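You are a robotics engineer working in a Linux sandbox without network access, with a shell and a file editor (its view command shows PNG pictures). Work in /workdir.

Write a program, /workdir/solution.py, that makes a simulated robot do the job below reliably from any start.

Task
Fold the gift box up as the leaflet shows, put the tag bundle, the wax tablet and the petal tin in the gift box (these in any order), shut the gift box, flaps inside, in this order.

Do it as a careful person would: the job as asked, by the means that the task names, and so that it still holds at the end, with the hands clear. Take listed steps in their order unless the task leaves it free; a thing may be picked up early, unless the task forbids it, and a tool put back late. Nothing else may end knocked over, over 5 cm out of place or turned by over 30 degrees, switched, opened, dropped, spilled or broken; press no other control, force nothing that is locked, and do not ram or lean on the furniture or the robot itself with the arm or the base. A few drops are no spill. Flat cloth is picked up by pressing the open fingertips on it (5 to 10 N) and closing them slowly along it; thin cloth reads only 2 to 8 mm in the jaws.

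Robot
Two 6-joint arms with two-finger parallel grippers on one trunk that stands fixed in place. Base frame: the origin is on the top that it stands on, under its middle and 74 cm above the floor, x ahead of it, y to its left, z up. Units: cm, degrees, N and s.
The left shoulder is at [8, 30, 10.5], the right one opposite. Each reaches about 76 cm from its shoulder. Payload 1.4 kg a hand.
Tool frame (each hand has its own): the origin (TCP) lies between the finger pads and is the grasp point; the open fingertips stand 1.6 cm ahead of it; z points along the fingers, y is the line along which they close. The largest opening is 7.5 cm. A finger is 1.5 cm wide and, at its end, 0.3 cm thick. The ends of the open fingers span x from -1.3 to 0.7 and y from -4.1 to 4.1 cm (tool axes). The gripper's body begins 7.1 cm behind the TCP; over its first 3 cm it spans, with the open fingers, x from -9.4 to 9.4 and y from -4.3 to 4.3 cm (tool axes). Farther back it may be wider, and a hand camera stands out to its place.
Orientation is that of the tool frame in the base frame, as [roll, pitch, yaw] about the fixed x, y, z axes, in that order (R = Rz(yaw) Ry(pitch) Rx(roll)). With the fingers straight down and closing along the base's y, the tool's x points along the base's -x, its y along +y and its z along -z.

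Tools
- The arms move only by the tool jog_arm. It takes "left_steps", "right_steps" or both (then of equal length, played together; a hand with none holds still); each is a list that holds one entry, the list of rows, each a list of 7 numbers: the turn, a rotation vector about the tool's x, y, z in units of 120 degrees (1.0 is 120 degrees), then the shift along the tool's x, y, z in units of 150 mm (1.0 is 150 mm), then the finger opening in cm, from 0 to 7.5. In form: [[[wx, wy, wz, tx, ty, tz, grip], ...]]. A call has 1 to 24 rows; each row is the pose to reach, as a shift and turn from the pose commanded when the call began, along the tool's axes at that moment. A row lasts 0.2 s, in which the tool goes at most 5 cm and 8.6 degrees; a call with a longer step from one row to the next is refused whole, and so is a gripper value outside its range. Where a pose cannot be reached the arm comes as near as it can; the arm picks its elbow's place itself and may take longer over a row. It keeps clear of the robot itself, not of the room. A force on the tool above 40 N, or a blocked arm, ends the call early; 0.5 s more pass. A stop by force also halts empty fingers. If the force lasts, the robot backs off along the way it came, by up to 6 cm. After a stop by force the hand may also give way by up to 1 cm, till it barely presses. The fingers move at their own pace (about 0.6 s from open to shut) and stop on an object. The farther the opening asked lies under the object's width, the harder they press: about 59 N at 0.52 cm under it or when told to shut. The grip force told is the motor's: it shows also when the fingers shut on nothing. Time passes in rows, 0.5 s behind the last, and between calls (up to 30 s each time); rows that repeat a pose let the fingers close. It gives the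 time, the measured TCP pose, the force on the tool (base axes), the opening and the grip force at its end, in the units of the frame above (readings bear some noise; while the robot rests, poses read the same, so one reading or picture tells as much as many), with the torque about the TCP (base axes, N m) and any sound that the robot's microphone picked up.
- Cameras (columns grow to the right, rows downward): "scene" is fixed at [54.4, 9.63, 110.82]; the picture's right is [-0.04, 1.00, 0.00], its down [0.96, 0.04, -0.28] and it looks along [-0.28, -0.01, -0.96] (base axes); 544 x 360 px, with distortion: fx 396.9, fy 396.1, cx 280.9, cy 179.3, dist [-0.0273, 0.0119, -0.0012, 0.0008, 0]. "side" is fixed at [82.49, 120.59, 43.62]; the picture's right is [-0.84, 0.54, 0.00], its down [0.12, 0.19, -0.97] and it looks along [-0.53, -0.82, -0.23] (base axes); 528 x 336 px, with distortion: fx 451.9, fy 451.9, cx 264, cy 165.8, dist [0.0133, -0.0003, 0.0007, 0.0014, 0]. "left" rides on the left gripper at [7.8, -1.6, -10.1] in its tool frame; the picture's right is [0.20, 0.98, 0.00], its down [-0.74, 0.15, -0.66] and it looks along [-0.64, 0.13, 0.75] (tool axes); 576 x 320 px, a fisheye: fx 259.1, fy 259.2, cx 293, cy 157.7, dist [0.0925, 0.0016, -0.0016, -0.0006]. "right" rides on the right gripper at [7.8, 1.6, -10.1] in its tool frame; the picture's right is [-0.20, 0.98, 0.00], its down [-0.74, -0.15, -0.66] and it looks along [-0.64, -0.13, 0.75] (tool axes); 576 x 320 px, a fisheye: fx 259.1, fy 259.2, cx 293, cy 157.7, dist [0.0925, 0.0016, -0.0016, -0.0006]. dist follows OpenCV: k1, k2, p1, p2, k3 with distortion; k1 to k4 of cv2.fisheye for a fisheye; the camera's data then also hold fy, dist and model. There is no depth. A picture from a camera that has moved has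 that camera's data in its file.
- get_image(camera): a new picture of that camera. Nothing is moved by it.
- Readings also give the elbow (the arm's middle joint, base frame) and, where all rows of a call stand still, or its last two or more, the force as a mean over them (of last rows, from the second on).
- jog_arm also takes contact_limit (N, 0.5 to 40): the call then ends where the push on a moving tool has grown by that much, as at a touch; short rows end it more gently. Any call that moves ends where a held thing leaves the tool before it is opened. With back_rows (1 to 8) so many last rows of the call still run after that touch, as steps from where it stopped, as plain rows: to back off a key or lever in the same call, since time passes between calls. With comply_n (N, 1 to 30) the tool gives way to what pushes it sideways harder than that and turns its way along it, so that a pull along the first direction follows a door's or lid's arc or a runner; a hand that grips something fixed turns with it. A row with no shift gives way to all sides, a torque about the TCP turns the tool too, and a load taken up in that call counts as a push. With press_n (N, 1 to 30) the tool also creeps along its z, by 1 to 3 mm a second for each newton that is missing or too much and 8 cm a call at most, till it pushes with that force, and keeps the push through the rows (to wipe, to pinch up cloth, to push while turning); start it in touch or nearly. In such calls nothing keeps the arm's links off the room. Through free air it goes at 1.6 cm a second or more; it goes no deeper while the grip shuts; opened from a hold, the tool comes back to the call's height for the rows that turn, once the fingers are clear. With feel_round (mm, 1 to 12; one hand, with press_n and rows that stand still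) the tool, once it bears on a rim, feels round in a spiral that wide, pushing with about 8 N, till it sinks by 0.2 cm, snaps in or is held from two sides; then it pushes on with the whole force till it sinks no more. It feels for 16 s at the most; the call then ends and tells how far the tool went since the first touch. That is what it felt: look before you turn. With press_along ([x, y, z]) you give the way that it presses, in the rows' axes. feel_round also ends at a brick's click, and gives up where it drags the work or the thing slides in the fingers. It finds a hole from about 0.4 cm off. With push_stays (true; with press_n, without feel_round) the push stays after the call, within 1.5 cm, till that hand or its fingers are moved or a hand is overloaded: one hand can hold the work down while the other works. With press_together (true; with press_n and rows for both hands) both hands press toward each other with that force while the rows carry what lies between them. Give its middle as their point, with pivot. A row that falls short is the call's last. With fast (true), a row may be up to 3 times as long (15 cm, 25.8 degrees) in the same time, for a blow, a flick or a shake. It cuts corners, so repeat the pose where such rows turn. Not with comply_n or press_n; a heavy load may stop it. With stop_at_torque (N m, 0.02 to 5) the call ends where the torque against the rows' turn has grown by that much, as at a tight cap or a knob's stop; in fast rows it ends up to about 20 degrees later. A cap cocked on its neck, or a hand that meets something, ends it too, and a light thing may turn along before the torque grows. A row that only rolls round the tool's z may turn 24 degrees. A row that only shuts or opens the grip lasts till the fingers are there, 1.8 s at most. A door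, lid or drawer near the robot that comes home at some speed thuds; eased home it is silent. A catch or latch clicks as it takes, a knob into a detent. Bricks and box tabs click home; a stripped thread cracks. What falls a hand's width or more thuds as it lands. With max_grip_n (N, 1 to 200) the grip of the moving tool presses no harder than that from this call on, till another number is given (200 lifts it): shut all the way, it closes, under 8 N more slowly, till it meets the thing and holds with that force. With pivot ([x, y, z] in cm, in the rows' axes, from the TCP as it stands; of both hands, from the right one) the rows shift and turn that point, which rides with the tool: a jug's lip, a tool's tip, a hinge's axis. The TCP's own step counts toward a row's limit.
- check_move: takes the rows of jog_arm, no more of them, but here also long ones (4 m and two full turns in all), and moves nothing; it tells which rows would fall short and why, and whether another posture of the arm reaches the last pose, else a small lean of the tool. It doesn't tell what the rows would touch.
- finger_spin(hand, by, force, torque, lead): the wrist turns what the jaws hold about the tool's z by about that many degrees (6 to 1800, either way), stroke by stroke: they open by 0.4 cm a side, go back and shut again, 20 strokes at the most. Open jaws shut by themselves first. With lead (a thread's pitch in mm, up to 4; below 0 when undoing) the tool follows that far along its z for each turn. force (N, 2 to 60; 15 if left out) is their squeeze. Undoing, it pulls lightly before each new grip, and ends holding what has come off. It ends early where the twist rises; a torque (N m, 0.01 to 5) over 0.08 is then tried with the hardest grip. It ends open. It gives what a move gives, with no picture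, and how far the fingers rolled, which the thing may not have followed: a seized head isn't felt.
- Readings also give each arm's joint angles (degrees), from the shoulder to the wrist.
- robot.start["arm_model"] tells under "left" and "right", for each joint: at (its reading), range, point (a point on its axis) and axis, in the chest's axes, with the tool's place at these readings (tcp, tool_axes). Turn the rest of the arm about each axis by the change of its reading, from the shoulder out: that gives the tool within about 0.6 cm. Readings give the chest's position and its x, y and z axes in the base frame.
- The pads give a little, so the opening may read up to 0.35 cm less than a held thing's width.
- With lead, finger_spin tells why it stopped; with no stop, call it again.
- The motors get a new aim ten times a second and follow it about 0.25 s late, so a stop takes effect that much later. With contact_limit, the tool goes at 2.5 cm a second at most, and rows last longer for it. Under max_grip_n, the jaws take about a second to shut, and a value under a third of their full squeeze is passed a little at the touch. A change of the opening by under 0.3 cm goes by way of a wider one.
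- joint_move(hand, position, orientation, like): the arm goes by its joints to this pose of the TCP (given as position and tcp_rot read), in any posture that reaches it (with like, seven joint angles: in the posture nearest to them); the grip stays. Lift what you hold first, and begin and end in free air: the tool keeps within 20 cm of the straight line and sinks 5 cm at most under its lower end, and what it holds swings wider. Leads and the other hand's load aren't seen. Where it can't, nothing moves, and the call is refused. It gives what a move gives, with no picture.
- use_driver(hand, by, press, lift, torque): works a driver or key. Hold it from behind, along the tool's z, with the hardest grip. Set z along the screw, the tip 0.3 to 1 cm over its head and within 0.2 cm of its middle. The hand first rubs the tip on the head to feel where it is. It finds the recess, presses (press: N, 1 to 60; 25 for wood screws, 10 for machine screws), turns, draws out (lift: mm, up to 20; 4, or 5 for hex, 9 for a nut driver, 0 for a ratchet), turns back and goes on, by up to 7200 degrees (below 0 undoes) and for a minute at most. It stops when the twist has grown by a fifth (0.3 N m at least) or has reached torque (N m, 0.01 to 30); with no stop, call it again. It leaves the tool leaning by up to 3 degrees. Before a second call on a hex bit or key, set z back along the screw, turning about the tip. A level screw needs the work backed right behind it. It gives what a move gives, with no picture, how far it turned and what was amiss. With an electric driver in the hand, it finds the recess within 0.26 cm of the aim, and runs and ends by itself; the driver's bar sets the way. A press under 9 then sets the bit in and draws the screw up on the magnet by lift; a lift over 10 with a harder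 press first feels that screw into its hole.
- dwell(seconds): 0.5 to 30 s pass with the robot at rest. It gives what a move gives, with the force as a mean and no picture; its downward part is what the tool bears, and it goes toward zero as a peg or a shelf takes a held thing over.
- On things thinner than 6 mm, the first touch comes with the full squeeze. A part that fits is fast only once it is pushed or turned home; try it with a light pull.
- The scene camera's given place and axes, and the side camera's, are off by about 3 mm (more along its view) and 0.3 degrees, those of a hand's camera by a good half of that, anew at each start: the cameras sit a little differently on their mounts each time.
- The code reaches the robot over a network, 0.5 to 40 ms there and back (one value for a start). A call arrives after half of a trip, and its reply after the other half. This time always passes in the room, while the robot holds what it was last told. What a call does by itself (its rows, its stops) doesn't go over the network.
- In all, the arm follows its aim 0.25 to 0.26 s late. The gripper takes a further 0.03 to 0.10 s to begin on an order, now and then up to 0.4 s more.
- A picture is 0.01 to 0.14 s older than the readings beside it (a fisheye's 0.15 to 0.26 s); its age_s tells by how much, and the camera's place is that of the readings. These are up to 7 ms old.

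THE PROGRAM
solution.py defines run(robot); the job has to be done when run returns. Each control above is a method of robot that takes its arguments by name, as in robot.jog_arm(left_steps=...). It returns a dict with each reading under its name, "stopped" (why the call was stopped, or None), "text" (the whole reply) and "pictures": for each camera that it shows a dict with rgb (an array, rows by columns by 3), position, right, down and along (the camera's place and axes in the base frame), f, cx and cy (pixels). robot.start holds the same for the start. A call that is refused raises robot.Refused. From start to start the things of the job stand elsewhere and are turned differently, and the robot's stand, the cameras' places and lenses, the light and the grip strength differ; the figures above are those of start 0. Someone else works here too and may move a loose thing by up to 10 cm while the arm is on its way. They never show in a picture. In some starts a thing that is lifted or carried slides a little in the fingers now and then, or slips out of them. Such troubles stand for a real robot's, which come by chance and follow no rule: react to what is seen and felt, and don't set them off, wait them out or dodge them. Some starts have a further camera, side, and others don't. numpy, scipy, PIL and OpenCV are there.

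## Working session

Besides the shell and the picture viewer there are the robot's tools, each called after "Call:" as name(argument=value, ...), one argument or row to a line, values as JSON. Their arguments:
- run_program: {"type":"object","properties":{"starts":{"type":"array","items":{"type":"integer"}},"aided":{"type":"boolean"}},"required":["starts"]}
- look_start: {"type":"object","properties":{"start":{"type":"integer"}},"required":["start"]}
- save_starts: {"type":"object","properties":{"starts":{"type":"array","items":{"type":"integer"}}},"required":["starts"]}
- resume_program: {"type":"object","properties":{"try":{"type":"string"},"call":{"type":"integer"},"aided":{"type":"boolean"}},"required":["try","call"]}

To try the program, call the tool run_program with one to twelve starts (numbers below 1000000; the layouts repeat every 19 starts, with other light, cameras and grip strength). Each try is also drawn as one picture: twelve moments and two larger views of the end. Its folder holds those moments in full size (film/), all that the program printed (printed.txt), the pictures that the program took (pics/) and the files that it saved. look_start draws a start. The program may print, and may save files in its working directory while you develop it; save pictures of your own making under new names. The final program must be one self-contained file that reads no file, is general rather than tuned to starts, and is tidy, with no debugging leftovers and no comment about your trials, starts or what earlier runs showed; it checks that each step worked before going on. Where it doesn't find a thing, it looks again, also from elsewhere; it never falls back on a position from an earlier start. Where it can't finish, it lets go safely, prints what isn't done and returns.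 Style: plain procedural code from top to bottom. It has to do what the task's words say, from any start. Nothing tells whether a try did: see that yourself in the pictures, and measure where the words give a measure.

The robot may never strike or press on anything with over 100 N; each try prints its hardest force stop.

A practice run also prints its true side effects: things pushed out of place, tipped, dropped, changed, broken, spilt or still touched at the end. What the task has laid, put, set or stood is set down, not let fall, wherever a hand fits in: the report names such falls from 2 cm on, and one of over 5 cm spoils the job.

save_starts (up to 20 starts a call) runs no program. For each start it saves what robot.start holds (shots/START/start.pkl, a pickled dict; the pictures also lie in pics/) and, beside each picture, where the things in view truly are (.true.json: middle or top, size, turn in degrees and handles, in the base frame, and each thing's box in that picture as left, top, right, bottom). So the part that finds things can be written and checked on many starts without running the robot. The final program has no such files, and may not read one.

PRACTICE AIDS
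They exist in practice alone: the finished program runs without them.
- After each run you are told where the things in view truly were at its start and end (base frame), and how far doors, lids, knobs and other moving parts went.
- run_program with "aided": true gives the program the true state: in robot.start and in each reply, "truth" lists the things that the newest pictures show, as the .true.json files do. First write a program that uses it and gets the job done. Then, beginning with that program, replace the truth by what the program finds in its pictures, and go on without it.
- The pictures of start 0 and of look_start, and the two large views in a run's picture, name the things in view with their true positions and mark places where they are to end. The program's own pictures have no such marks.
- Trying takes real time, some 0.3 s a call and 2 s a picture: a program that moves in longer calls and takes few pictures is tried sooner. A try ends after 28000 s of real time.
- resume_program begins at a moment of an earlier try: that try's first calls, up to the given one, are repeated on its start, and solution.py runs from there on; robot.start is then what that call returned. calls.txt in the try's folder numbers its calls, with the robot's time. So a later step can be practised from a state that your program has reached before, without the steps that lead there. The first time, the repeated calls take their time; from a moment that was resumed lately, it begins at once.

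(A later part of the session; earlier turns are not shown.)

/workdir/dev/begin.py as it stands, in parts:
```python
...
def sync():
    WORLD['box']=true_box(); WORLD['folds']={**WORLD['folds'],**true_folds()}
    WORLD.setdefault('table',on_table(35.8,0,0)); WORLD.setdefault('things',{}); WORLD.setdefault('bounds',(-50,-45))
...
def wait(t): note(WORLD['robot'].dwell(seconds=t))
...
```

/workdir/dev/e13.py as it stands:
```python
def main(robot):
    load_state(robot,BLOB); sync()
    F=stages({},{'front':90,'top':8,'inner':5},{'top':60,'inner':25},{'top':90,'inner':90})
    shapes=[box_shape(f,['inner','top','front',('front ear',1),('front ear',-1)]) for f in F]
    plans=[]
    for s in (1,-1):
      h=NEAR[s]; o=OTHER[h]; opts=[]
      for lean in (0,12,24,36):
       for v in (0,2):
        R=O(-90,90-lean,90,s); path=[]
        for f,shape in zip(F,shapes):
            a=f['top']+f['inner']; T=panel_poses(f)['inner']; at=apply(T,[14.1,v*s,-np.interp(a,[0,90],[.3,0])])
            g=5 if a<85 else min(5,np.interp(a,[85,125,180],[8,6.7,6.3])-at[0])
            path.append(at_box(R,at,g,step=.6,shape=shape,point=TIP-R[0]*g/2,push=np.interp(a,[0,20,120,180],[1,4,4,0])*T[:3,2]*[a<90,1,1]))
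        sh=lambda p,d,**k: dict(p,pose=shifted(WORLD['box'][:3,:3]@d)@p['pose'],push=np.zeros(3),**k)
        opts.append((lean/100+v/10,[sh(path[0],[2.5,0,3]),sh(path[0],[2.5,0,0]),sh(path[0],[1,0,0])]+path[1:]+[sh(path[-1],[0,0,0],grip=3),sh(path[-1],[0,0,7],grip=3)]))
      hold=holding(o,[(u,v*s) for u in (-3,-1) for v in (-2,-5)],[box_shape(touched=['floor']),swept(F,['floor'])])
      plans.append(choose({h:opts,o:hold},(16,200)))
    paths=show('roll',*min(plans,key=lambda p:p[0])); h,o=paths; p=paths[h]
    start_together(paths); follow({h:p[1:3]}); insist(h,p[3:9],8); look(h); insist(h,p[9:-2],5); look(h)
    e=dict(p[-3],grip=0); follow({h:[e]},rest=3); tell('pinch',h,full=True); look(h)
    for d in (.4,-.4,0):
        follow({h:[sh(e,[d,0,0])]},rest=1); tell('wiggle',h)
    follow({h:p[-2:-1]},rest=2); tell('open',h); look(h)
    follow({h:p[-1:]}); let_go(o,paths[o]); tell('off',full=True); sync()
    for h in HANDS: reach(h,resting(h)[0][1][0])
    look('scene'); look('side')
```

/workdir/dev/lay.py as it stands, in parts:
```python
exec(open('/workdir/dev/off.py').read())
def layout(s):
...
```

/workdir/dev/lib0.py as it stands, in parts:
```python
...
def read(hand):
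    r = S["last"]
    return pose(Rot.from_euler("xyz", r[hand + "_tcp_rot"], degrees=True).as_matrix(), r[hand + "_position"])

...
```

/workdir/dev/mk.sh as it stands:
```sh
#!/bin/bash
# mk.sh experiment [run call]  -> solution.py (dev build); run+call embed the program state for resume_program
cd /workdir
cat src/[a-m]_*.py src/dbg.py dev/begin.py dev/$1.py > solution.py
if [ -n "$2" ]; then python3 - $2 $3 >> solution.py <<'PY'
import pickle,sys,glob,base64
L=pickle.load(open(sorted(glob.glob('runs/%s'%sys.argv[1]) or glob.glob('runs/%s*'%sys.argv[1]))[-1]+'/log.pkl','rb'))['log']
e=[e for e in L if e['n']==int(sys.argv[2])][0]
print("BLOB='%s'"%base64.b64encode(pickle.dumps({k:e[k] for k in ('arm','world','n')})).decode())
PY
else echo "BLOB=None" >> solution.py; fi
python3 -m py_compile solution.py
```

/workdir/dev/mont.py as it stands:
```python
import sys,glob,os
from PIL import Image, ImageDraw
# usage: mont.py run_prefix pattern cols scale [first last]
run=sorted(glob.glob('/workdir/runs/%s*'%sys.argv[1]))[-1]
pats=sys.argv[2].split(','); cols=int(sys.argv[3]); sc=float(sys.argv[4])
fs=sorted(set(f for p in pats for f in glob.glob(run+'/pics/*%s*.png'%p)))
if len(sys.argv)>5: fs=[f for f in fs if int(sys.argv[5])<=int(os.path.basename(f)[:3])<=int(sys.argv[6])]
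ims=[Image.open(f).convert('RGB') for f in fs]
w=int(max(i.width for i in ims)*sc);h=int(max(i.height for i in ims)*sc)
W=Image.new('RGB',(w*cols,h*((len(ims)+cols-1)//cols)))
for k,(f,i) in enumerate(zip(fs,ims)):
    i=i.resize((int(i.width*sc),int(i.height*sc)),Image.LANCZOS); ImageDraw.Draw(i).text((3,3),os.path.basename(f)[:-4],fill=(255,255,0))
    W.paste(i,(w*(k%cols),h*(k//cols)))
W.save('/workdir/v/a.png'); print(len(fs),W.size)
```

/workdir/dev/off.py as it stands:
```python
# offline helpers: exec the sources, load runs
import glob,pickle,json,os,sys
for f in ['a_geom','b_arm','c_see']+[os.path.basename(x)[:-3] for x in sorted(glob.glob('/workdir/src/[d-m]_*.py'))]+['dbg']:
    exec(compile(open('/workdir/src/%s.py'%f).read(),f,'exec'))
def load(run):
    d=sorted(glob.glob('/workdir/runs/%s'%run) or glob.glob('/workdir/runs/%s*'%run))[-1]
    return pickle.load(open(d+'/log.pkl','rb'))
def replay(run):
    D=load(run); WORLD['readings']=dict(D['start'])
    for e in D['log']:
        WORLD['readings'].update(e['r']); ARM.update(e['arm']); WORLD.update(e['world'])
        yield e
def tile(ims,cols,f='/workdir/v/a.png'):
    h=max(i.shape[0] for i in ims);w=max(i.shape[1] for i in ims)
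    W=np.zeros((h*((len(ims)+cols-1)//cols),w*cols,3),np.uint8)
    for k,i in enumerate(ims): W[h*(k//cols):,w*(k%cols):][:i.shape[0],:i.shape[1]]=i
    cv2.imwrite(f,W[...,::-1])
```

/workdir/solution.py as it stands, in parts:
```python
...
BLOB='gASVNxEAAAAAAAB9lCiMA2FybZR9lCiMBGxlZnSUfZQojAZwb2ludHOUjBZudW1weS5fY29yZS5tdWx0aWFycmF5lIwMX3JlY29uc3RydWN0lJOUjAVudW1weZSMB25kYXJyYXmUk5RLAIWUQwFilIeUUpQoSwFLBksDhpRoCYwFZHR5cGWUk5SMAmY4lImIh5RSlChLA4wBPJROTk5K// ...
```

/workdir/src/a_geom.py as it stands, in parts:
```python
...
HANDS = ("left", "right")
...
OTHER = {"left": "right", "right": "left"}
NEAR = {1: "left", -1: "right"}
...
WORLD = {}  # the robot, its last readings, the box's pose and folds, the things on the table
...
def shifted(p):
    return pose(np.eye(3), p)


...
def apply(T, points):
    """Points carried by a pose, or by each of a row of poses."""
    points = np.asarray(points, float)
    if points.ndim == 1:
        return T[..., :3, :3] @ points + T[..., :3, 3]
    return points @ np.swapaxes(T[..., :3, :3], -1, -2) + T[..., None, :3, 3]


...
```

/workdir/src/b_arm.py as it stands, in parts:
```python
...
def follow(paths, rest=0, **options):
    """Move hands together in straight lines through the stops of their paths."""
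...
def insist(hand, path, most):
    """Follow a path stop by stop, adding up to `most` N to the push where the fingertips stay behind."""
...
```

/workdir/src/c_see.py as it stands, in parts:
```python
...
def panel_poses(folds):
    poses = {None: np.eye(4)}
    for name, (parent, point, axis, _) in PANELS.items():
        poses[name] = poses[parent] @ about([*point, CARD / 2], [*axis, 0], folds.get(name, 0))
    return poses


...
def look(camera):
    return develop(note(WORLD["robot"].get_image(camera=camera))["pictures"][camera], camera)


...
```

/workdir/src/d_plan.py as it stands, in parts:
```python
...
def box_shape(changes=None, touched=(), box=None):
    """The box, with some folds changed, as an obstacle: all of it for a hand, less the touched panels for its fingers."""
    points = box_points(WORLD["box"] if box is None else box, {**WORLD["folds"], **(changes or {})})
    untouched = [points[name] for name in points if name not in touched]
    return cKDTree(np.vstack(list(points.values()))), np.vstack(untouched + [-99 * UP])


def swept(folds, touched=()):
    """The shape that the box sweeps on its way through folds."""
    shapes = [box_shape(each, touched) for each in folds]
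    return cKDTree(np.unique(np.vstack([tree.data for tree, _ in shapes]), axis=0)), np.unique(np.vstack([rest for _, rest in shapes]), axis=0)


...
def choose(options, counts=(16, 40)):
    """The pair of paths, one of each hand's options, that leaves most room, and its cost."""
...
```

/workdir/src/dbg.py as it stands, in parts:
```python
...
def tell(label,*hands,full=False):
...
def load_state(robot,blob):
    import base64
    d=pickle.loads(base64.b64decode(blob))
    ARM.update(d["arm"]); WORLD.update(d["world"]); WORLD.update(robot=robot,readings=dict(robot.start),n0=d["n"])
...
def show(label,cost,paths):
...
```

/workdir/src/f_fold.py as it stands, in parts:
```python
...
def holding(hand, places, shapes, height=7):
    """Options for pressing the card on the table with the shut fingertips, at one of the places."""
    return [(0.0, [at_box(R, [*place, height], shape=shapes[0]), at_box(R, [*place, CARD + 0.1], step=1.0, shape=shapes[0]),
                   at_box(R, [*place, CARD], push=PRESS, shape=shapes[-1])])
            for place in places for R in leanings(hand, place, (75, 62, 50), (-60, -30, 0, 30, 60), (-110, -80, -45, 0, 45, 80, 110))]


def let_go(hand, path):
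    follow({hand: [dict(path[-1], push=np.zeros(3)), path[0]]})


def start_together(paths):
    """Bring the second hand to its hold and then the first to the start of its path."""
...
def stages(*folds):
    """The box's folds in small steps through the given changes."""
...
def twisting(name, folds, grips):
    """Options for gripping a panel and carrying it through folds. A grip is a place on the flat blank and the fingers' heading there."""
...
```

Call:
resume_program(
  try="021_start0",
  call=177,
  aided=true,
)

```text
start 0: the program ran to its end; ended at 540 s after 33 calls; force stops 0; side effects: none; picture: runs/023_start0/film.png
truly, at the start (base frame, cm): gift box middle [18.3, 0.5, 0.2], turned 89.0 degrees; tag bundle middle [12.6, -19.4, 0.8], turned -97.0 degrees; gift box inside top [18.2, 0.5, 0.3], turned 89.0 degrees; wax tablet middle [27.2, -32.1, 0.8], turned 33.0 degrees; petal tin middle [31.2, 24.4, 0.9], turned -63.0 degrees; gift box right front ear middle [27.2, 11.7, 0.2], turned to -0.0 degrees (shut 90.0, open 0.0); gift box left front ear middle [26.8, -10.9, 0.2], turned to -0.0 degrees (shut 90.0, open 0.0); gift box right side middle [18.5, 11.8, 0.2], turned to 0.0 degrees (shut 90.0, open 0.0); gift box left side middle [18.1, -10.8, 0.2], turned to 0.0 degrees (shut 90.0, open 0.0); gift box inner wall middle [31.7, 0.3, 0.2], turned to 0.0 degrees (shut 90.0, open 0.0); gift box wall top middle [29.2, 0.3, 0.2], turned to -0.0 degrees (shut 90.0, open 0.0); gift box front wall middle [26.8, 0.4, 0.2], turned to -0.0 degrees (shut 90.0, open 0.0); gift box right back ear middle [10.2, 12.0, 0.2], turned to 0.0 degrees (shut 90.0, open 0.0); gift box left back ear middle [9.8, -10.6, 0.2], turned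 to 0.0 degrees (shut 90.0, open 0.0); gift box back wall middle [9.9, 0.7, 0.2], turned to -0.0 degrees (shut 90.0, open 0.0); gift box right lid wing middle [1.9, 11.1, 0.2], turned to 0.0 degrees (shut 90.0, open 0.0)
truly, at the end (base frame, cm): gift box middle [27.8, -0.4, 0.2], turned 85.0 degrees; tag bundle middle [12.6, -19.4, 0.8], turned -97.0 degrees; gift box inside top [27.6, -0.4, 0.3], turned 85.0 degrees; wax tablet middle [27.2, -32.1, 0.8], turned 33.0 degrees; petal tin middle [31.2, 24.4, 0.9], turned -63.0 degrees; gift box left front ear middle [33.1, -8.5, 3.2], turned to 85.7 degrees (shut 90.0, open 0.0); gift box left side middle [26.8, -10.4, 2.1], turned to 66.5 degrees (shut 90.0, open 0.0); gift box right side middle [28.7, 9.5, 2.2], turned to 67.1 degrees (shut 90.0, open 0.0); gift box right front ear middle [34.6, 6.5, 3.2], turned to 84.6 degrees (shut 90.0, open 0.0); gift box inner wall middle [37.1, -1.3, 6.5], turned to 1.5 degrees (shut 90.0, open 0.0); gift box right back ear middle [22.0, 8.0, 3.0], turned to 76.4 degrees (shut 90.0, open 0.0); gift box wall top middle [36.2, -1.2, 4.2], turned to 5.3 degrees (shut 90.0, open 0.0); gift box left back ear middle [20.6, -7.6, 3.1], turned to 76.7 degrees (shut 90.0, open 0.0); gift box front wall middle [35.0, -1.1, 2.1], turned to 61.2 degrees (shut 90.0, open 0.0); gift box right lid wing middle [12.2, 11.4, 0.2], turned to 0.3 degrees (shut 90.0, open 0.0); gift box left lid wing middle [10.2, -9.1, 0.2], turned to 0.1 degrees (shut 90.0, open 0.0)
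truly, parts that move: gift box right front ear turns from 90 (shut) to 0 (open) degrees: -0 at the start, -0 to 149.2 on the way, 84.6 at the end; gift box left front ear turns from 90 (shut) to 0 (open) degrees: -0 at the start, -0 to 147.8 on the way, 85.7 at the end; gift box right side turns from 90 (shut) to 0 (open) degrees: 0 at the start, 0 to 74.5 on the way, 67.1 at the end; gift box left side turns from 90 (shut) to 0 (open) degrees: 0 at the start, 0 to 77.1 on the way, 66.5 at the end; gift box inner wall turns from 90 (shut) to 0 (open) degrees: 0 at the start, 0 to 10.8 on the way, 1.5 at the end; gift box wall top turns from 90 (shut) to 0 (open) degrees: -0 at the start, -0 to 18 on the way, 5.3 at the end; gift box front wall turns from 90 (shut) to 0 (open) degrees: -0 at the start, -0 to 107.5 on the way, 61.2 at the end; gift box right back ear turns from 90 (shut) to 0 (open) degrees: 0 at the start, 0 to 76.4 on the way, 76.4 at the end
PLAN roll 1.17 | r az90 dip54 cam-90 | l az-16 dip50 cam81 | gap 3.3
[184]   i [0. 0. 0.]: FE+=84 FE-=85 BE+=76 BE-=77 S+=74 S-=77 FW=74 WT=2 IW=2 | r tip(11.8 -0.1 7.0) d(-0.3 -0.1 -0.2) F(8 3 3) w4.98
[185]   i [ 1. -0.  1.]: FE+=88 FE-=89 FW=86 WT=3 IW=3 | r tip(9.7 -0.1 7.4) d(-0.6 -0.1 -0.5) F(9 2 1) w4.98
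[186]   i [ 0. -0.  2.]: FE+=93 FE-=93 FW=91 WT=6 IW=4 | r tip(8.5 -0.1 7.4) d(0.2 -0.1 -0.6) F(9 3 1) w4.95
[187]   i [-1. -1.  3.]: FE+=107 FE-=111 FW=95 WT=8 IW=6 | r tip(7.9 -0.1 7.4) d(0.6 -0.1 -0.3) F(11 3 1) w4.92
[188]   i [-2. -0.  3.]: FE+=113 FE-=120 S-=76 FW=96 WT=11 IW=8 | r tip(7.5 -0.1 7.3) d(1.1 -0.1 0.2) F(11 2 2) w4.92
[189]   i [-3.  1.  2.]: FE+=136 FE-=132 S+=72 S-=71 FW=100 WT=14 IW=10 | r tip(6.7 -0.1 7.1) d(1.0 -0.1 0.8) F(9 1 5) w4.92
[191]   i [-1.  1. -2.]: FE+=146 FE-=141 S+=71 S-=70 FW=103 WT=18 | r tip(6.7 0.2 6.2) d(1.4 0.1 1.0) F(5 -1 10) w4.92
[192]   i [-3.  1. -4.]: FE+=148 FE-=145 S+=69 S-=68 FW=105 WT=13 IW=4 | r tip(7.0 0.5 5.5) d(2.0 0.4 1.3) F(6 -3 11) w4.56
[193]   i [-3.  1. -4.]: FE+=149 FE-=148 S+=67 S-=67 FW=106 WT=9 IW=2 | r tip(6.6 0.5 4.9) d(1.7 0.5 1.7) F(7 -2 16) w3.59
[194]   i [-1.  1. -5.]: FE+=148 S+=65 S-=65 FW=107 | r tip(6.3 0.5 4.8) d(1.2 0.6 2.4) F(2 -3 17) w2.81
[195]   i [-0.  1. -5.]: FE+=145 FE-=145 S+=64 S-=64 WT=7 | r tip(6.0 0.5 4.8) d(0.6 0.5 2.9) F(-1 -5 18) w1.95
[196]   i [-2.  1. -4.]: FE+=139 FE-=139 FW=106 WT=10 IW=4 | r tip(6.9 0.3 1.6) d(1.0 0.3 0.0) F(4 1 7) w0.82
[198] pinch: FE+=138 FE-=138 BE+=76 BE-=77 S+=64 S-=64 FW=106 WT=14 IW=9 | r tip(6.6 0.1 1.4) d(0.7 0.1 -0.2) F(2 -0 -2)
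[200] wiggle: FE+=130 FE-=130 FW=103 WT=11 IW=6 | r tip(7.3 0.0 2.0) d(1.0 0.1 0.4) F(-6 -2 -0)
[201] wiggle: FE+=134 FE-=134 FW=104 WT=14 IW=8 | r tip(6.6 0.2 1.9) d(1.2 0.3 0.3) F(9 3 1)
[202] wiggle: FE+=134 FE-=134 | r tip(6.6 0.2 1.9) d(0.8 0.2 0.3) F(-3 -5 -1)
[203] open: FE+=144 FE-=144 FW=108 WT=10 IW=4 | r tip(7.6 0.3 2.3) d(1.7 0.3 0.7) F(-2 -5 -1) w2.95
[206] off: box(-5.1 0.2 -1.7) FE+=85 FE-=86 BE+=76 BE-=77 S+=67 S-=66 FW=69 WT=6 IW=2
```

```bash
cd /workdir && python3 dev/mont.py 023 right 2 1.2 215 300
```

```text
4 (1382, 768)
```

View /workdir/v/a.png

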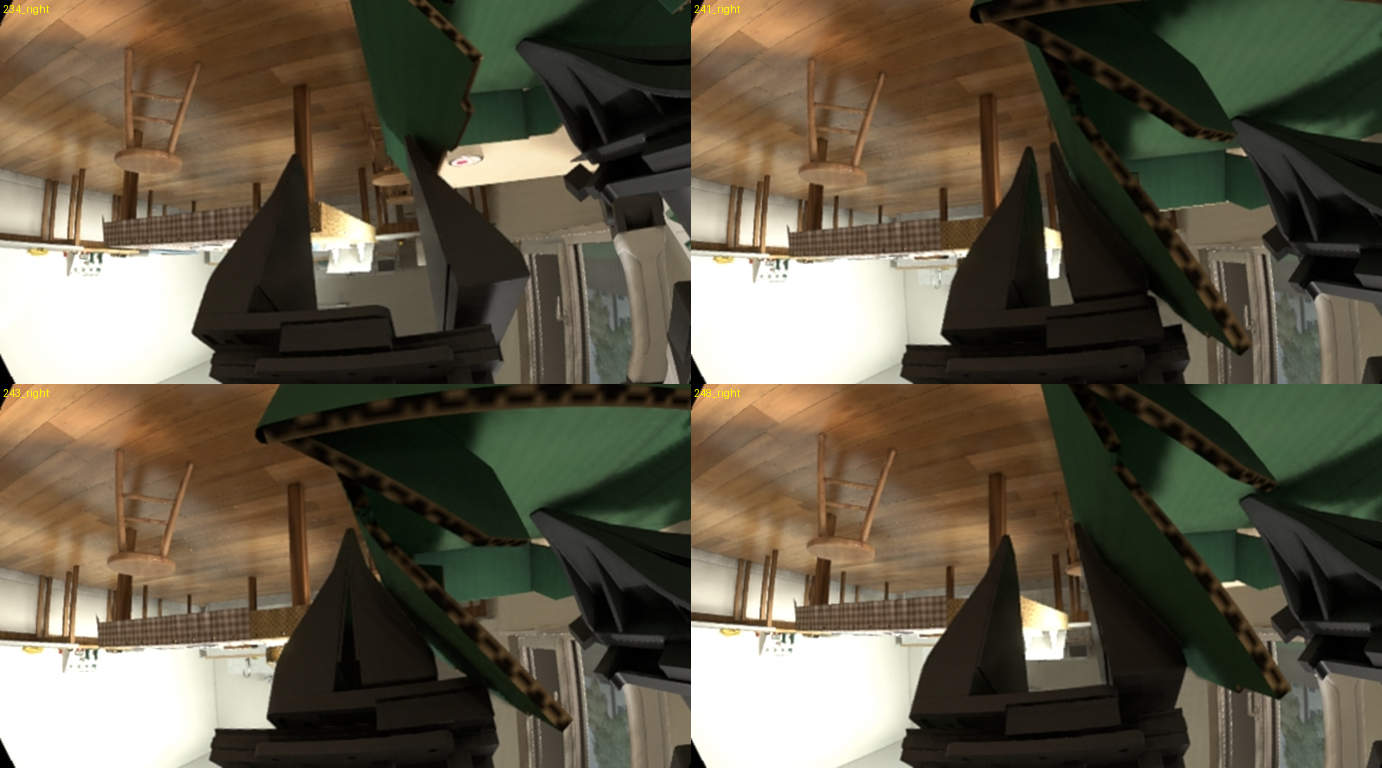

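```bash
cd /workdir && python3 - <<'E'
s=open('dev/e13.py').read()
s=s.replace('''def main(robot):
    load_state(robot,BLOB); sync()
    F=stages({},{'front':90,'top':8,'inner':5},{'top':60,'inner':25},{'top':90,'inner':90})''','''def crease():
    plans=[]
    for total,front in ((130,25),(120,25),(110,25)):
      F=stages({'front':70,'top':10,'inner':10},{'front':front,'top':total*.6,'inner':total*.4}); n=len(F)
      F=stages(*F,{'front':45,'top':total*.3,'inner':total*.17})
      for s in (1,-1):
        h=NEAR[s]; o=OTHER[h]
        grips=[(b/100+(130-total)/20,(12.6,v*s),180+b*s) for b in (0,15,30,45) for v in (2,5)]
        hold=holding(o,[(u,v*s) for u in (-3,-1) for v in (-4,-6)],[box_shape(touched=['floor']),swept(F,['floor'])])
        plans.append((*choose({h:twisting('inner',F,grips),o:hold},(16,200)),n))
      if min(p[0] for p in plans)<4: break
    c,paths,n=min(plans,key=lambda p:p[0]); show('crease',c,paths); h,o=paths; p=paths[h]
    start_together(paths); follow({h:p[1:2]},rest=1); tell('at',h); follow({h:p[2:3]},rest=2); tell('grip',h)
    insist(h,p[3:2+n],10); look(h); wait(20); follow({h:p[2+n:-2]}); tell('back',h); follow({h:p[-2:-1]},rest=1); follow({h:p[-1:]}); let_go(o,paths[o]); tell('off',full=True); sync()
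    if WORLD['folds']['top']<5: WORLD['folds'].update(F[-1])
def main(robot):
    load_state(robot,BLOB); sync(); crease(); roll()
def roll():
    F=stages({},{'front':85},{'front':90,'top':65,'inner':35},{'top':90,'inner':90})''')
s=s.replace("np.interp(a,[0,20,120,180],[1,4,4,0])*T[:3,2]*[a<90,1,1]","np.interp(a,[60,90,120,180],[0,4,4,0])*T[:3,2]*[0,1,1]")
s=s.replace("[sh(path[0],[2.5,0,3]),sh(path[0],[2.5,0,0]),sh(path[0],[1,0,0])]","[sh(path[0],[2,0,4]),sh(path[0],[2,0,.5]),sh(path[0],[.7,0,.2])]")
open('dev/e13.py','w').write(s)
E
dev/mk.sh e13 021 177 && time python3 dev/dry.py 021 177
```

```text
PLAN crease 1.93 | l az-90 dip60 cam90 joints 1.5 | r az44 dip62 cam176 fingers 1.0 | gap 2.4
PLAN roll 1.14 | r az90 dip54 cam-90 | l az-16 dip50 cam81 | gap 3.4
real	0m5.295s
user	0m5.448s
sys	0m0.048s
```

Call:
resume_program(
  try="021_start0",
  call=177,
  aided=true,
)

```text
start 0: the program ran to its end; ended at 586 s after 48 calls; force stops 0; side effects: none; picture: runs/024_start0/film.png
truly, at the start (base frame, cm): gift box middle [18.3, 0.5, 0.2], turned 89.0 degrees; tag bundle middle [12.6, -19.4, 0.8], turned -97.0 degrees; gift box inside top [18.2, 0.5, 0.3], turned 89.0 degrees; wax tablet middle [27.2, -32.1, 0.8], turned 33.0 degrees; petal tin middle [31.2, 24.4, 0.9], turned -63.0 degrees; gift box right front ear middle [27.2, 11.7, 0.2], turned to -0.0 degrees (shut 90.0, open 0.0); gift box left front ear middle [26.8, -10.9, 0.2], turned to -0.0 degrees (shut 90.0, open 0.0); gift box right side middle [18.5, 11.8, 0.2], turned to 0.0 degrees (shut 90.0, open 0.0); gift box left side middle [18.1, -10.8, 0.2], turned to 0.0 degrees (shut 90.0, open 0.0); gift box inner wall middle [31.7, 0.3, 0.2], turned to 0.0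 degrees (shut 90.0, open 0.0); gift box wall top middle [29.2, 0.3, 0.2], turned to -0.0 degrees (shut 90.0, open 0.0); gift box front wall middle [26.8, 0.4, 0.2], turned to -0.0 degrees (shut 90.0, open 0.0); gift box right back ear middle [10.2, 12.0, 0.2], turned to 0.0 degrees (shut 90.0, open 0.0); gift box left back ear middle [9.8, -10.6, 0.2], turned to 0.0 degrees (shut 90.0, open 0.0); gift box back wall middle [9.9, 0.7, 0.2], turned to -0.0 degrees (shut 90.0, open 0.0); gift box right lid wing middle [1.9, 11.1, 0.2], turned to 0.0 degrees (shut 90.0, open 0.0)
truly, at the end (base frame, cm): gift box middle [29.7, -0.4, 0.2], turned 86.0 degrees; tag bundle middle [12.6, -19.4, 0.8], turned -97.0 degrees; gift box inside top [29.6, -0.4, 0.3], turned 86.0 degrees; wax tablet middle [27.2, -32.1, 0.8], turned 33.0 degrees; petal tin middle [31.2, 24.4, 0.9], turned -63.0 degrees; gift box left side middle [29.1, -10.0, 2.3], turned to 77.0 degrees (shut 90.0, open 0.0); gift box left front ear middle [35.5, -7.8, 2.9], turned to 83.1 degrees (shut 90.0, open 0.0); gift box right side middle [30.4, 9.3, 2.2], turned to 73.7 degrees (shut 90.0, open 0.0); gift box right front ear middle [36.8, 6.4, 3.0], turned to 75.3 degrees (shut 90.0, open 0.0); gift box right back ear middle [23.7, 7.5, 2.9], turned to 76.3 degrees (shut 90.0, open 0.0); gift box left back ear middle [22.8, -7.3, 2.8], turned to 76.7 degrees (shut 90.0, open 0.0); gift box inner wall middle [40.2, -1.1, 5.9], turned to 1.4 degrees (shut 90.0, open 0.0); gift box wall top middle [38.8, -1.0, 3.9], turned to 1.4 degrees (shut 90.0, open 0.0); gift box front wall middle [37.3, -0.9, 1.9], turned to 52.6 degrees (shut 90.0, open 0.0); gift box right lid wing middle [13.8, 10.9, 0.2], turned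 to 0.3 degrees (shut 90.0, open 0.0); gift box left lid wing middle [12.5, -9.6, 0.2], turned to 0.1 degrees (shut 90.0, open 0.0)
truly, parts that move: gift box right front ear turns from 90 (shut) to 0 (open) degrees: -0 at the start, -0 to 91.1 on the way, 75.3 at the end; gift box left front ear turns from 90 (shut) to 0 (open) degrees: -0 at the start, -0 to 91.4 on the way, 83.1 at the end; gift box right side turns from 90 (shut) to 0 (open) degrees: 0 at the start, 0 to 74.5 on the way, 73.7 at the end; gift box left side turns from 90 (shut) to 0 (open) degrees: 0 at the start, 0 to 77.1 on the way, 77 at the end; gift box inner wall turns from 90 (shut) to 0 (open) degrees: 0 at the start, -1.6 to 5.3 on the way, 1.4 at the end; gift box wall top turns from 90 (shut) to 0 (open) degrees: -0 at the start, -0 to 5.6 on the way, 1.4 at the end; gift box front wall turns from 90 (shut) to 0 (open) degrees: -0 at the start, -0 to 90.8 on the way, 52.6 at the end; gift box right back ear turns from 90 (shut) to 0 (open) degrees: 0 at the start, 0 to 76.4 on the way, 76.3 at the end
PLAN crease 1.93 | l az-90 dip60 cam90 joints 1.5 | r az44 dip62 cam176 fingers 1.0 | gap 2.4
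[181] at: FE+=76 FE-=83 BE+=76 BE-=77 S+=74 S-=77 FW=52 WT=1 IW=1 | l tip(7.8 2.0 6.4) d(-0.1 -0.0 0.2) F(1 1 3) w4.02
[182] grip: | l tip(7.9 2.1 6.2) d(0.1 0.1 -0.1) F(2 -2 3)
[183]   i [0. 0. 1.]: | l tip(7.7 2.0 5.6) d(-0.3 -0.0 -0.4) F(7 -3 1)
[184]   i [0. 0. 1.]: | l tip(8.1 2.0 5.7) d(-0.0 0.0 -0.1) F(7 -4 1)
[185]   i [-0.  0.  1.]: | l tip(8.4 2.0 5.6) d(0.1 -0.0 0.0) F(7 -3 0)
[186]   i [-0.  0.  1.]: | l tip(8.5 2.0 5.2) d(0.0 0.0 0.0) F(6 -4 -0)
[187]   i [0. 0. 1.]: | l tip(8.6 2.0 4.9) d(0.0 0.1 0.1) F(4 -3 -0)
[188]   i [ 1. -0. -0.]: | l tip(8.6 2.0 4.6) d(-0.0 0.0 0.3) F(0 0 3)
[189]   i [ 1. -1. -0.]: | l tip(8.6 2.1 3.6) d(-0.1 0.2 -0.1) F(0 1 3)
[190]   i [ 1. -1. -0.]: FE+=74 FW=48 | l tip(8.7 1.9 3.2) d(-0.0 -0.0 -0.0) F(1 1 3)
[193] back: FW=45 | l tip(9.4 2.1 5.5) d(0.4 0.1 0.2) F(-6 3 -2)
[196] off: FE+=74 FE-=83 BE+=76 BE-=77 S+=74 S-=77 FW=45 WT=1 IW=1
PLAN roll 1.14 | r az90 dip54 cam-90 | l az-16 dip50 cam81 | gap 3.4
[202]   i [-1. -0.  1.]: FE+=75 FW=52 | r tip(9.4 -0.1 7.0) d(0.5 -0.1 -0.2) F(8 3 3) w5.03
[203]   i [-1. -0.  1.]: FE+=82 FW=69 | r tip(6.8 0.1 6.9) d(0.4 0.1 0.1) F(8 3 1) w5.03
[204]   i [-2.  0.  0.]: FE+=84 FE-=84 FW=72 WT=3 | r tip(6.3 -0.0 6.3) d(0.4 -0.0 0.2) F(7 4 2) w5.03
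[205]   i [-1.  1.  1.]: FE+=87 FE-=87 FW=82 IW=2 | r tip(4.6 -0.6 4.4) d(-0.8 -0.6 -0.8) F(6 1 2) w5.03
[206]   i [-1.  1.  2.]: | r tip(4.8 -0.4 3.8) d(-0.4 -0.4 -0.6) F(5 0 2) w4.77
[207]   i [-1.  1.  3.]: FW=83 | r tip(5.1 -0.1 3.2) d(0.2 -0.1 -0.2) F(5 0 3) w3.80
[209]   i [-1.  1. -1.]: FW=81 | r tip(5.8 -0.1 3.0) d(0.8 -0.1 0.5) F(3 -1 8) w2.98
[210]   i [-1.  2. -4.]: WT=4 IW=4 | r tip(6.3 -0.1 3.0) d(0.8 -0.1 1.1) F(-2 -3 8) w2.01
[211]   i [-1.  2. -4.]: FE+=85 FE-=86 FW=78 WT=6 IW=5 | r tip(7.1 -0.0 3.0) d(1.3 0.0 1.4) F(-4 -6 8) w1.01
[213] pinch: FE+=90 FE-=90 BE+=76 BE-=77 S+=74 S-=77 FW=90 IW=-2 | r tip(6.3 -0.0 3.2) d(0.5 0.0 1.6) F(3 -1 12) w0.22
[215] wiggle: WT=1 | r tip(6.3 -0.0 3.2) d(0.1 0.0 1.6) F(-3 -5 9) w0.22
[216] wiggle: FE+=91 FE-=91 | r tip(6.3 -0.0 3.3) d(0.8 0.0 1.7) F(6 0 8) w0.22
[217] wiggle: | r tip(6.3 0.0 3.2) d(0.5 0.0 1.6) F(-3 -4 9) w0.26
[218] open: FE+=84 FE-=85 FW=74 WT=3 IW=3 | r tip(7.1 0.1 2.9) d(1.3 0.1 1.3) F(-3 -5 7) w3.06
[221] off: box(-3.7 0.1 -0.8) FE+=78 FE-=83 BE+=76 BE-=77 S+=74 S-=77 FW=58 WT=2 IW=2
```

```bash
cd /workdir && cat > dev/tl.py <<'E'
exec(open('/workdir/dev/off.py').read())
a,b=int(sys.argv[2]),int(sys.argv[3])
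for e in replay(sys.argv[1]):
    if a<=e['n']<=b: WORLD['n0']=e['n']; tell('',*HANDS)
E
python3 dev/tl.py 024 217 222; tail -8 runs/024_start0/calls.txt | cut -c1-150
```

```text
[217] : FE+=91 FE-=91 BE+=76 BE-=77 S+=74 S-=77 FW=91 IW=-2 | l tip(-3.3 2.8 -0.2) d(-0.3 0.9 -0.5) F(-0 2 23) | r tip(6.3 0.0 3.2) d(0.5 0.0 1.6) F(-3 -4 9) w0.26
[218] : FE+=84 FE-=85 FW=74 WT=3 IW=3 | l tip(-3.3 2.8 -0.2) d(-0.3 0.9 -0.5) F(0 1 24) | r tip(7.1 0.1 2.9) d(1.3 0.1 1.3) F(-3 -5 7) w3.06
[219] : | l tip(-3.3 2.8 -0.2) d(-0.3 0.9 -0.5) F(0 1 24) | r tip(7.1 0.1 2.9) d(1.3 0.1 1.3) F(-3 -5 7) w3.06
[220] : FE+=86 FE-=87 FW=81 | l tip(-3.3 2.9 -0.2) d(-0.3 0.9 -0.5) F(0 1 24) | r tip(6.0 -0.1 7.8) d(0.2 -0.1 -0.7) F(0 -1 -4) w3.04
[221] : box(-3.7 0.1 -0.8) FE+=78 FE-=83 FW=58 WT=2 IW=2 | l tip(0.7 1.8 6.8) d(0.1 -0.1 -0.2) F(0 1 -4) | r tip(9.5 -0.1 8.0) d(0.0 -0.1 -0.6) F(0 -1 -4) w3.04
[222] : | l tip(6.5 30.2 21.5) d(0.0 0.0 -0.2) F(-6 -1 -6) | r tip(9.6 -0.0 8.1) d(0.0 -0.1 -0.5) F(-1 -0 -4) w3.04
218 571.4 s jog_arm
219 571.4 s get_image
220 574.3 s jog_arm
221 576.7 s jog_arm
222 582.0 s jog_arm
223 586.4 s jog_arm
224 586.4 s get_image
225 586.4 s get_image
```

```bash
cd /workdir && python3 - <<'E'
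s=open('dev/e13.py').read()
s=s.replace('''        plans.append((*choose({h:twisting('inner',F,grips),o:hold},(16,200)),n))''','''        edge=apply(panel_poses(WORLD['folds'])['inner'],[15.5,0,0]); at=apply(panel_poses(F[0])['inner'],[12.6,0,0]); d=edge[0]-at[0]-1.3
        opts=[(c,[sh(p[0],[d,0,0],grip=6),sh(p[1],[d,0,0],grip=6),dict(p[1],grip=2)]+p[2:]) for c,p in twisting('inner',F,grips)]
        plans.append((*choose({h:opts,o:hold},(16,200)),n))''')
s=s.replace("start_together(paths); follow({h:p[1:2]},rest=1); tell('at',h);","start_together(paths); follow({h:p[1:3]},rest=1); p=p[1:]; tell('at',h);")
s=s.replace("        sh=lambda p,d,**k: dict(p,pose=shifted(WORLD['box'][:3,:3]@d)@p['pose'],push=np.zeros(3),**k)\n","")
s="sh=lambda p,d,**k: dict(p,pose=shifted(WORLD['box'][:3,:3]@d)@p['pose'],push=np.zeros(3),**k)\n"+s
open('dev/e13.py','w').write(s)
E
dev/mk.sh e13 021 177 && time python3 dev/dry.py 021 177
```

```text
PLAN crease 2.32 | r az90 dip60 cam-90 table 0.7 fingers 0.6 | l az-40 dip62 cam-171 | gap 2.4
PLAN roll 1.14 | r az90 dip54 cam-90 | l az-16 dip50 cam81 | gap 3.4
real	0m5.422s
user	0m5.594s
sys	0m0.032s
```

Call:
resume_program(
  try="021_start0",
  call=177,
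  aided=true,
)

```text
start 0: the program ran to its end; ended at 597 s after 49 calls; force stops 0; side effects: none; picture: runs/025_start0/film.png
truly, at the start (base frame, cm): gift box middle [18.3, 0.5, 0.2], turned 89.0 degrees; tag bundle middle [12.6, -19.4, 0.8], turned -97.0 degrees; gift box inside top [18.2, 0.5, 0.3], turned 89.0 degrees; wax tablet middle [27.2, -32.1, 0.8], turned 33.0 degrees; petal tin middle [31.2, 24.4, 0.9], turned -63.0 degrees; gift box right front ear middle [27.2, 11.7, 0.2], turned to -0.0 degrees (shut 90.0, open 0.0); gift box left front ear middle [26.8, -10.9, 0.2], turned to -0.0 degrees (shut 90.0, open 0.0); gift box right side middle [18.5, 11.8, 0.2], turned to 0.0 degrees (shut 90.0, open 0.0); gift box left side middle [18.1, -10.8, 0.2], turned to 0.0 degrees (shut 90.0, open 0.0); gift box inner wall middle [31.7, 0.3, 0.2], turned to 0.0 degrees (shut 90.0, open 0.0); gift box wall top middle [29.2, 0.3, 0.2], turned to -0.0 degrees (shut 90.0, open 0.0); gift box front wall middle [26.8, 0.4, 0.2], turned to -0.0 degrees (shut 90.0, open 0.0); gift box right back ear middle [10.2, 12.0, 0.2], turned to 0.0 degrees (shut 90.0, open 0.0); gift box left back ear middle [9.8, -10.6, 0.2], turned to 0.0 degrees (shut 90.0, open 0.0); gift box back wall middle [9.9, 0.7, 0.2], turned to -0.0 degrees (shut 90.0, open 0.0); gift box right lid wing middle [1.9, 11.1, 0.2], turned to 0.0 degrees (shut 90.0, open 0.0)
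truly, at the end (base frame, cm): gift box middle [29.2, -0.8, 0.2], turned 84.0 degrees; tag bundle middle [12.6, -19.4, 0.8], turned -97.0 degrees; gift box inside top [29.0, -0.8, 0.3], turned 84.0 degrees; wax tablet middle [27.2, -32.1, 0.8], turned 33.0 degrees; petal tin middle [31.2, 24.4, 0.9], turned -63.0 degrees; gift box left front ear middle [34.7, -8.4, 2.9], turned to 82.8 degrees (shut 90.0, open 0.0); gift box left side middle [28.2, -10.4, 2.3], turned to 77.0 degrees (shut 90.0, open 0.0); gift box left back ear middle [22.0, -7.4, 2.8], turned to 76.7 degrees (shut 90.0, open 0.0); gift box inner wall middle [39.8, -1.8, 3.9], turned to 74.1 degrees (shut 90.0, open 0.0); gift box wall top middle [39.8, -1.8, 1.6], turned to 3.9 degrees (shut 90.0, open 0.0); gift box front wall middle [37.4, -1.6, 0.8], turned to 18.4 degrees (shut 90.0, open 0.0); gift box right side middle [30.1, 8.7, 2.3], turned to 79.8 degrees (shut 90.0, open 0.0); gift box right front ear middle [36.8, 5.6, 2.7], turned to 66.3 degrees (shut 90.0, open 0.0); gift box right back ear middle [23.4, 7.0, 2.7], turned to 76.3 degrees (shut 90.0, open 0.0); gift box left lid wing middle [11.6, -9.4, 0.2], turned to 0.2 degrees (shut 90.0, open 0.0); gift box back wall middle [20.8, 0.0, 0.2], turned to -0.1 degrees (shut 90.0, open 0.0)
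truly, parts that move: gift box right front ear turns from 90 (shut) to 0 (open) degrees: -0 at the start, -0 to 82.2 on the way, 66.3 at the end; gift box left front ear turns from 90 (shut) to 0 (open) degrees: -0 at the start, -0 to 83.2 on the way, 82.8 at the end; gift box right side turns from 90 (shut) to 0 (open) degrees: 0 at the start, 0 to 80.1 on the way, 79.8 at the end; gift box left side turns from 90 (shut) to 0 (open) degrees: 0 at the start, 0 to 77.1 on the way, 77 at the end; gift box inner wall turns from 90 (shut) to 0 (open) degrees: 0 at the start, 0 to 125 on the way, 74.1 at the end; gift box wall top turns from 90 (shut) to 0 (open) degrees: -0 at the start, -0 to 15.5 on the way, 3.9 at the end; gift box front wall turns from 90 (shut) to 0 (open) degrees: -0 at the start, -0 to 65.3 on the way, 18.4 at the end; gift box right back ear turns from 90 (shut) to 0 (open) degrees: 0 at the start, 0 to 76.4 on the way, 76.3 at the end
.5) d(0.2 0.2 0.3) F(4 1 6) w0.21
[188]   i [ 1. -0. -5.]: box(0.1 -0.1 -0.2) FW=34 IW=81 | r tip(8.5 -1.6 5.0) d(0.1 0.3 0.2) F(5 1 4) w0.21
[189]   i [-1. -1. -4.]: box(0.1 -0.2 -0.2) FW=27 WT=14 IW=97 | r tip(8.5 -1.5 4.1) d(0.0 0.3 -0.1) F(2 -1 8) w0.21
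[190]   i [ 1. -1. -5.]: box(0.1 -0.2 -0.2) FE+=80 IW=105 | r tip(8.4 -1.6 3.9) d(-0.2 0.2 0.2) F(2 2 7) w0.21
[191]   i [ 1. -1. -5.]: box(0.1 -0.2 -0.4) FE+=82 S+=75 FW=20 IW=121 | r tip(8.5 -1.5 3.2) d(-0.1 0.2 -0.1) F(3 4 5) w0.21
[194] back: box(0.0 -0.5 -1.5) FE+=74 FW=34 WT=3 IW=70 | r tip(9.7 -1.6 5.4) d(0.7 -0.3 0.2) F(-5 -5 -2) w0.21
[197] off: box(-0.1 -0.4 -1.3) FE+=74 FE-=83 BE+=76 BE-=77 S+=75 S-=77 FW=38 WT=4 IW=70
PLAN roll 1.12 | r az90 dip54 cam-90 | l az-15 dip50 cam82 | gap 3.4
[203]   i [-1. -0.  1.]: FE+=76 S+=74 FW=54 IW=79 | r tip(9.3 -0.0 7.0) d(0.5 0.0 -0.1) F(8 2 2) w4.98
[204]   i [-0. -0.  1.]: FE+=74 FW=44 IW=74 | r tip(6.0 -0.2 6.5) d(-0.4 -0.2 -0.3) F(7 4 1) w5.00
[205]   i [-0.  0.  1.]: IW=81 | r tip(5.9 -0.1 6.0) d(0.1 -0.1 -0.1) F(6 3 2) w5.00
[206]   i [-1.  0.  2.]: WT=6 IW=95 | r tip(5.9 -0.2 5.0) d(0.5 -0.2 -0.3) F(7 2 3) w5.02
[207]   i [-2.  0.  1.]: FW=46 IW=99 | r tip(5.9 0.0 4.7) d(0.8 0.0 0.4) F(8 2 5) w4.80
[208]   i [-4.  0.  0.]: FE+=72 S+=76 FW=43 WT=7 IW=100 | r tip(6.5 0.6 4.4) d(1.6 0.6 1.0) F(6 -1 8) w3.84
[210]   i [-2.  0. -3.]: FE+=71 S+=76 FW=40 IW=102 | r tip(7.1 0.8 4.2) d(2.1 0.8 1.7) F(2 -0 8) w3.03
   [211] stopped in row 2 (right hand): the held thing left the tool; the commanded pose is now the measured one
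[211]   i [-2.  0. -3.]: FE+=66 S+=80 FW=27 IW=103 | r tip(8.4 0.9 3.8) d(0.0 0.0 0.0) F(2 -0 2) w2.36
   [212] stopped in row 6 (right hand): the held thing left the tool; the commanded pose is now the measured one
[212]   i [-2.  0. -3.]: box(-0.3 0.1 -1.4) FW=17 WT=5 IW=94 | r tip(9.7 0.9 3.7) d(0.0 0.0 0.0) F(1 -0 0) w0.77
[214] pinch: box(-3.5 0.1 -1.1) FE+=66 FE-=83 BE+=76 BE-=77 S+=80 S-=77 FW=10 WT=3 IW=80 | r tip(10.9 0.8 2.9) d(1.5 0.7 1.3) F(3 -1 3) w0.21
[216] wiggle: box(-3.7 0.1 -0.9) FW=7 IW=83 | r tip(11.1 0.9 2.7) d(1.1 0.8 1.2) F(-5 -4 1) w0.21
[217] wiggle: box(-4.0 0.1 -1.2) FW=1 IW=88 | r tip(11.1 0.9 2.3) d(1.6 0.8 0.7) F(8 2 0) w0.21
[218] wiggle: box(-4.1 0.1 -1.2) FW=3 IW=86 | r tip(11.1 0.9 2.4) d(1.2 0.8 0.8) F(-3 -4 -1) w0.21
[219] open: box(-4.1 0.0 -1.2) FW=17 IW=74 | r tip(9.7 0.1 1.5) d(-0.3 -0.1 -0.1) F(2 -0 3) w3.02
[222] off: box(-4.5 -0.1 -1.5) FE+=66 FE-=83 BE+=76 BE-=77 S+=80 S-=77 FW=18 WT=4 IW=74
```

```bash
cd /workdir && python3 - <<'E'
s=open('dev/e13.py').read()
s=s.replace("((130,25),(120,25),(110,25))","((85,68),(80,65),(75,60))")
s=s.replace("F=stages({'front':70,'top':10,'inner':10},{'front':front,'top':total*.6,'inner':total*.4})","F=stages({'front':86,'top':2,'inner':2},{'front':92,'top':40,'inner':10},{'front':front,'top':total-10,'inner':10})")
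s=s.replace("{'front':45,'top':total*.3,'inner':total*.17}","{'front':58,'top':total*.5,'inner':3}")
s=s.replace("insist(h,p[3:2+n],10)","insist(h,[dict(x,push=np.array([0,0,-6])) for x in p[3:2+n]],2)")
s=s.replace("F=stages({},{'front':85},{'front':90,'top':65,'inner':35},{'top':90,'inner':90})","F=stages({},{'front':90,'top':70,'inner':12},{'top':90,'inner':90})")
s=s.replace("[14.1,v*s","[13.8,v*s").replace("insist(h,p[3:9],8); look(h); insist(h,p[9:-2],5)","insist(h,p[3:8],8); look(h); insist(h,p[8:-2],8)")
open('dev/e13.py','w').write(s)
E
dev/mk.sh e13 021 177 && time python3 dev/dry.py 021 177
```

```text
PLAN crease 3.94 | r az90 dip60 cam-90 | l az-42 dip62 cam-173 fingers 1.0 | gap 2.0
PLAN roll 1.05 | r az90 dip54 cam-90 | l az-16 dip50 cam81 | gap 3.5
real	0m5.691s
user	0m5.590s
sys	0m0.284s
```

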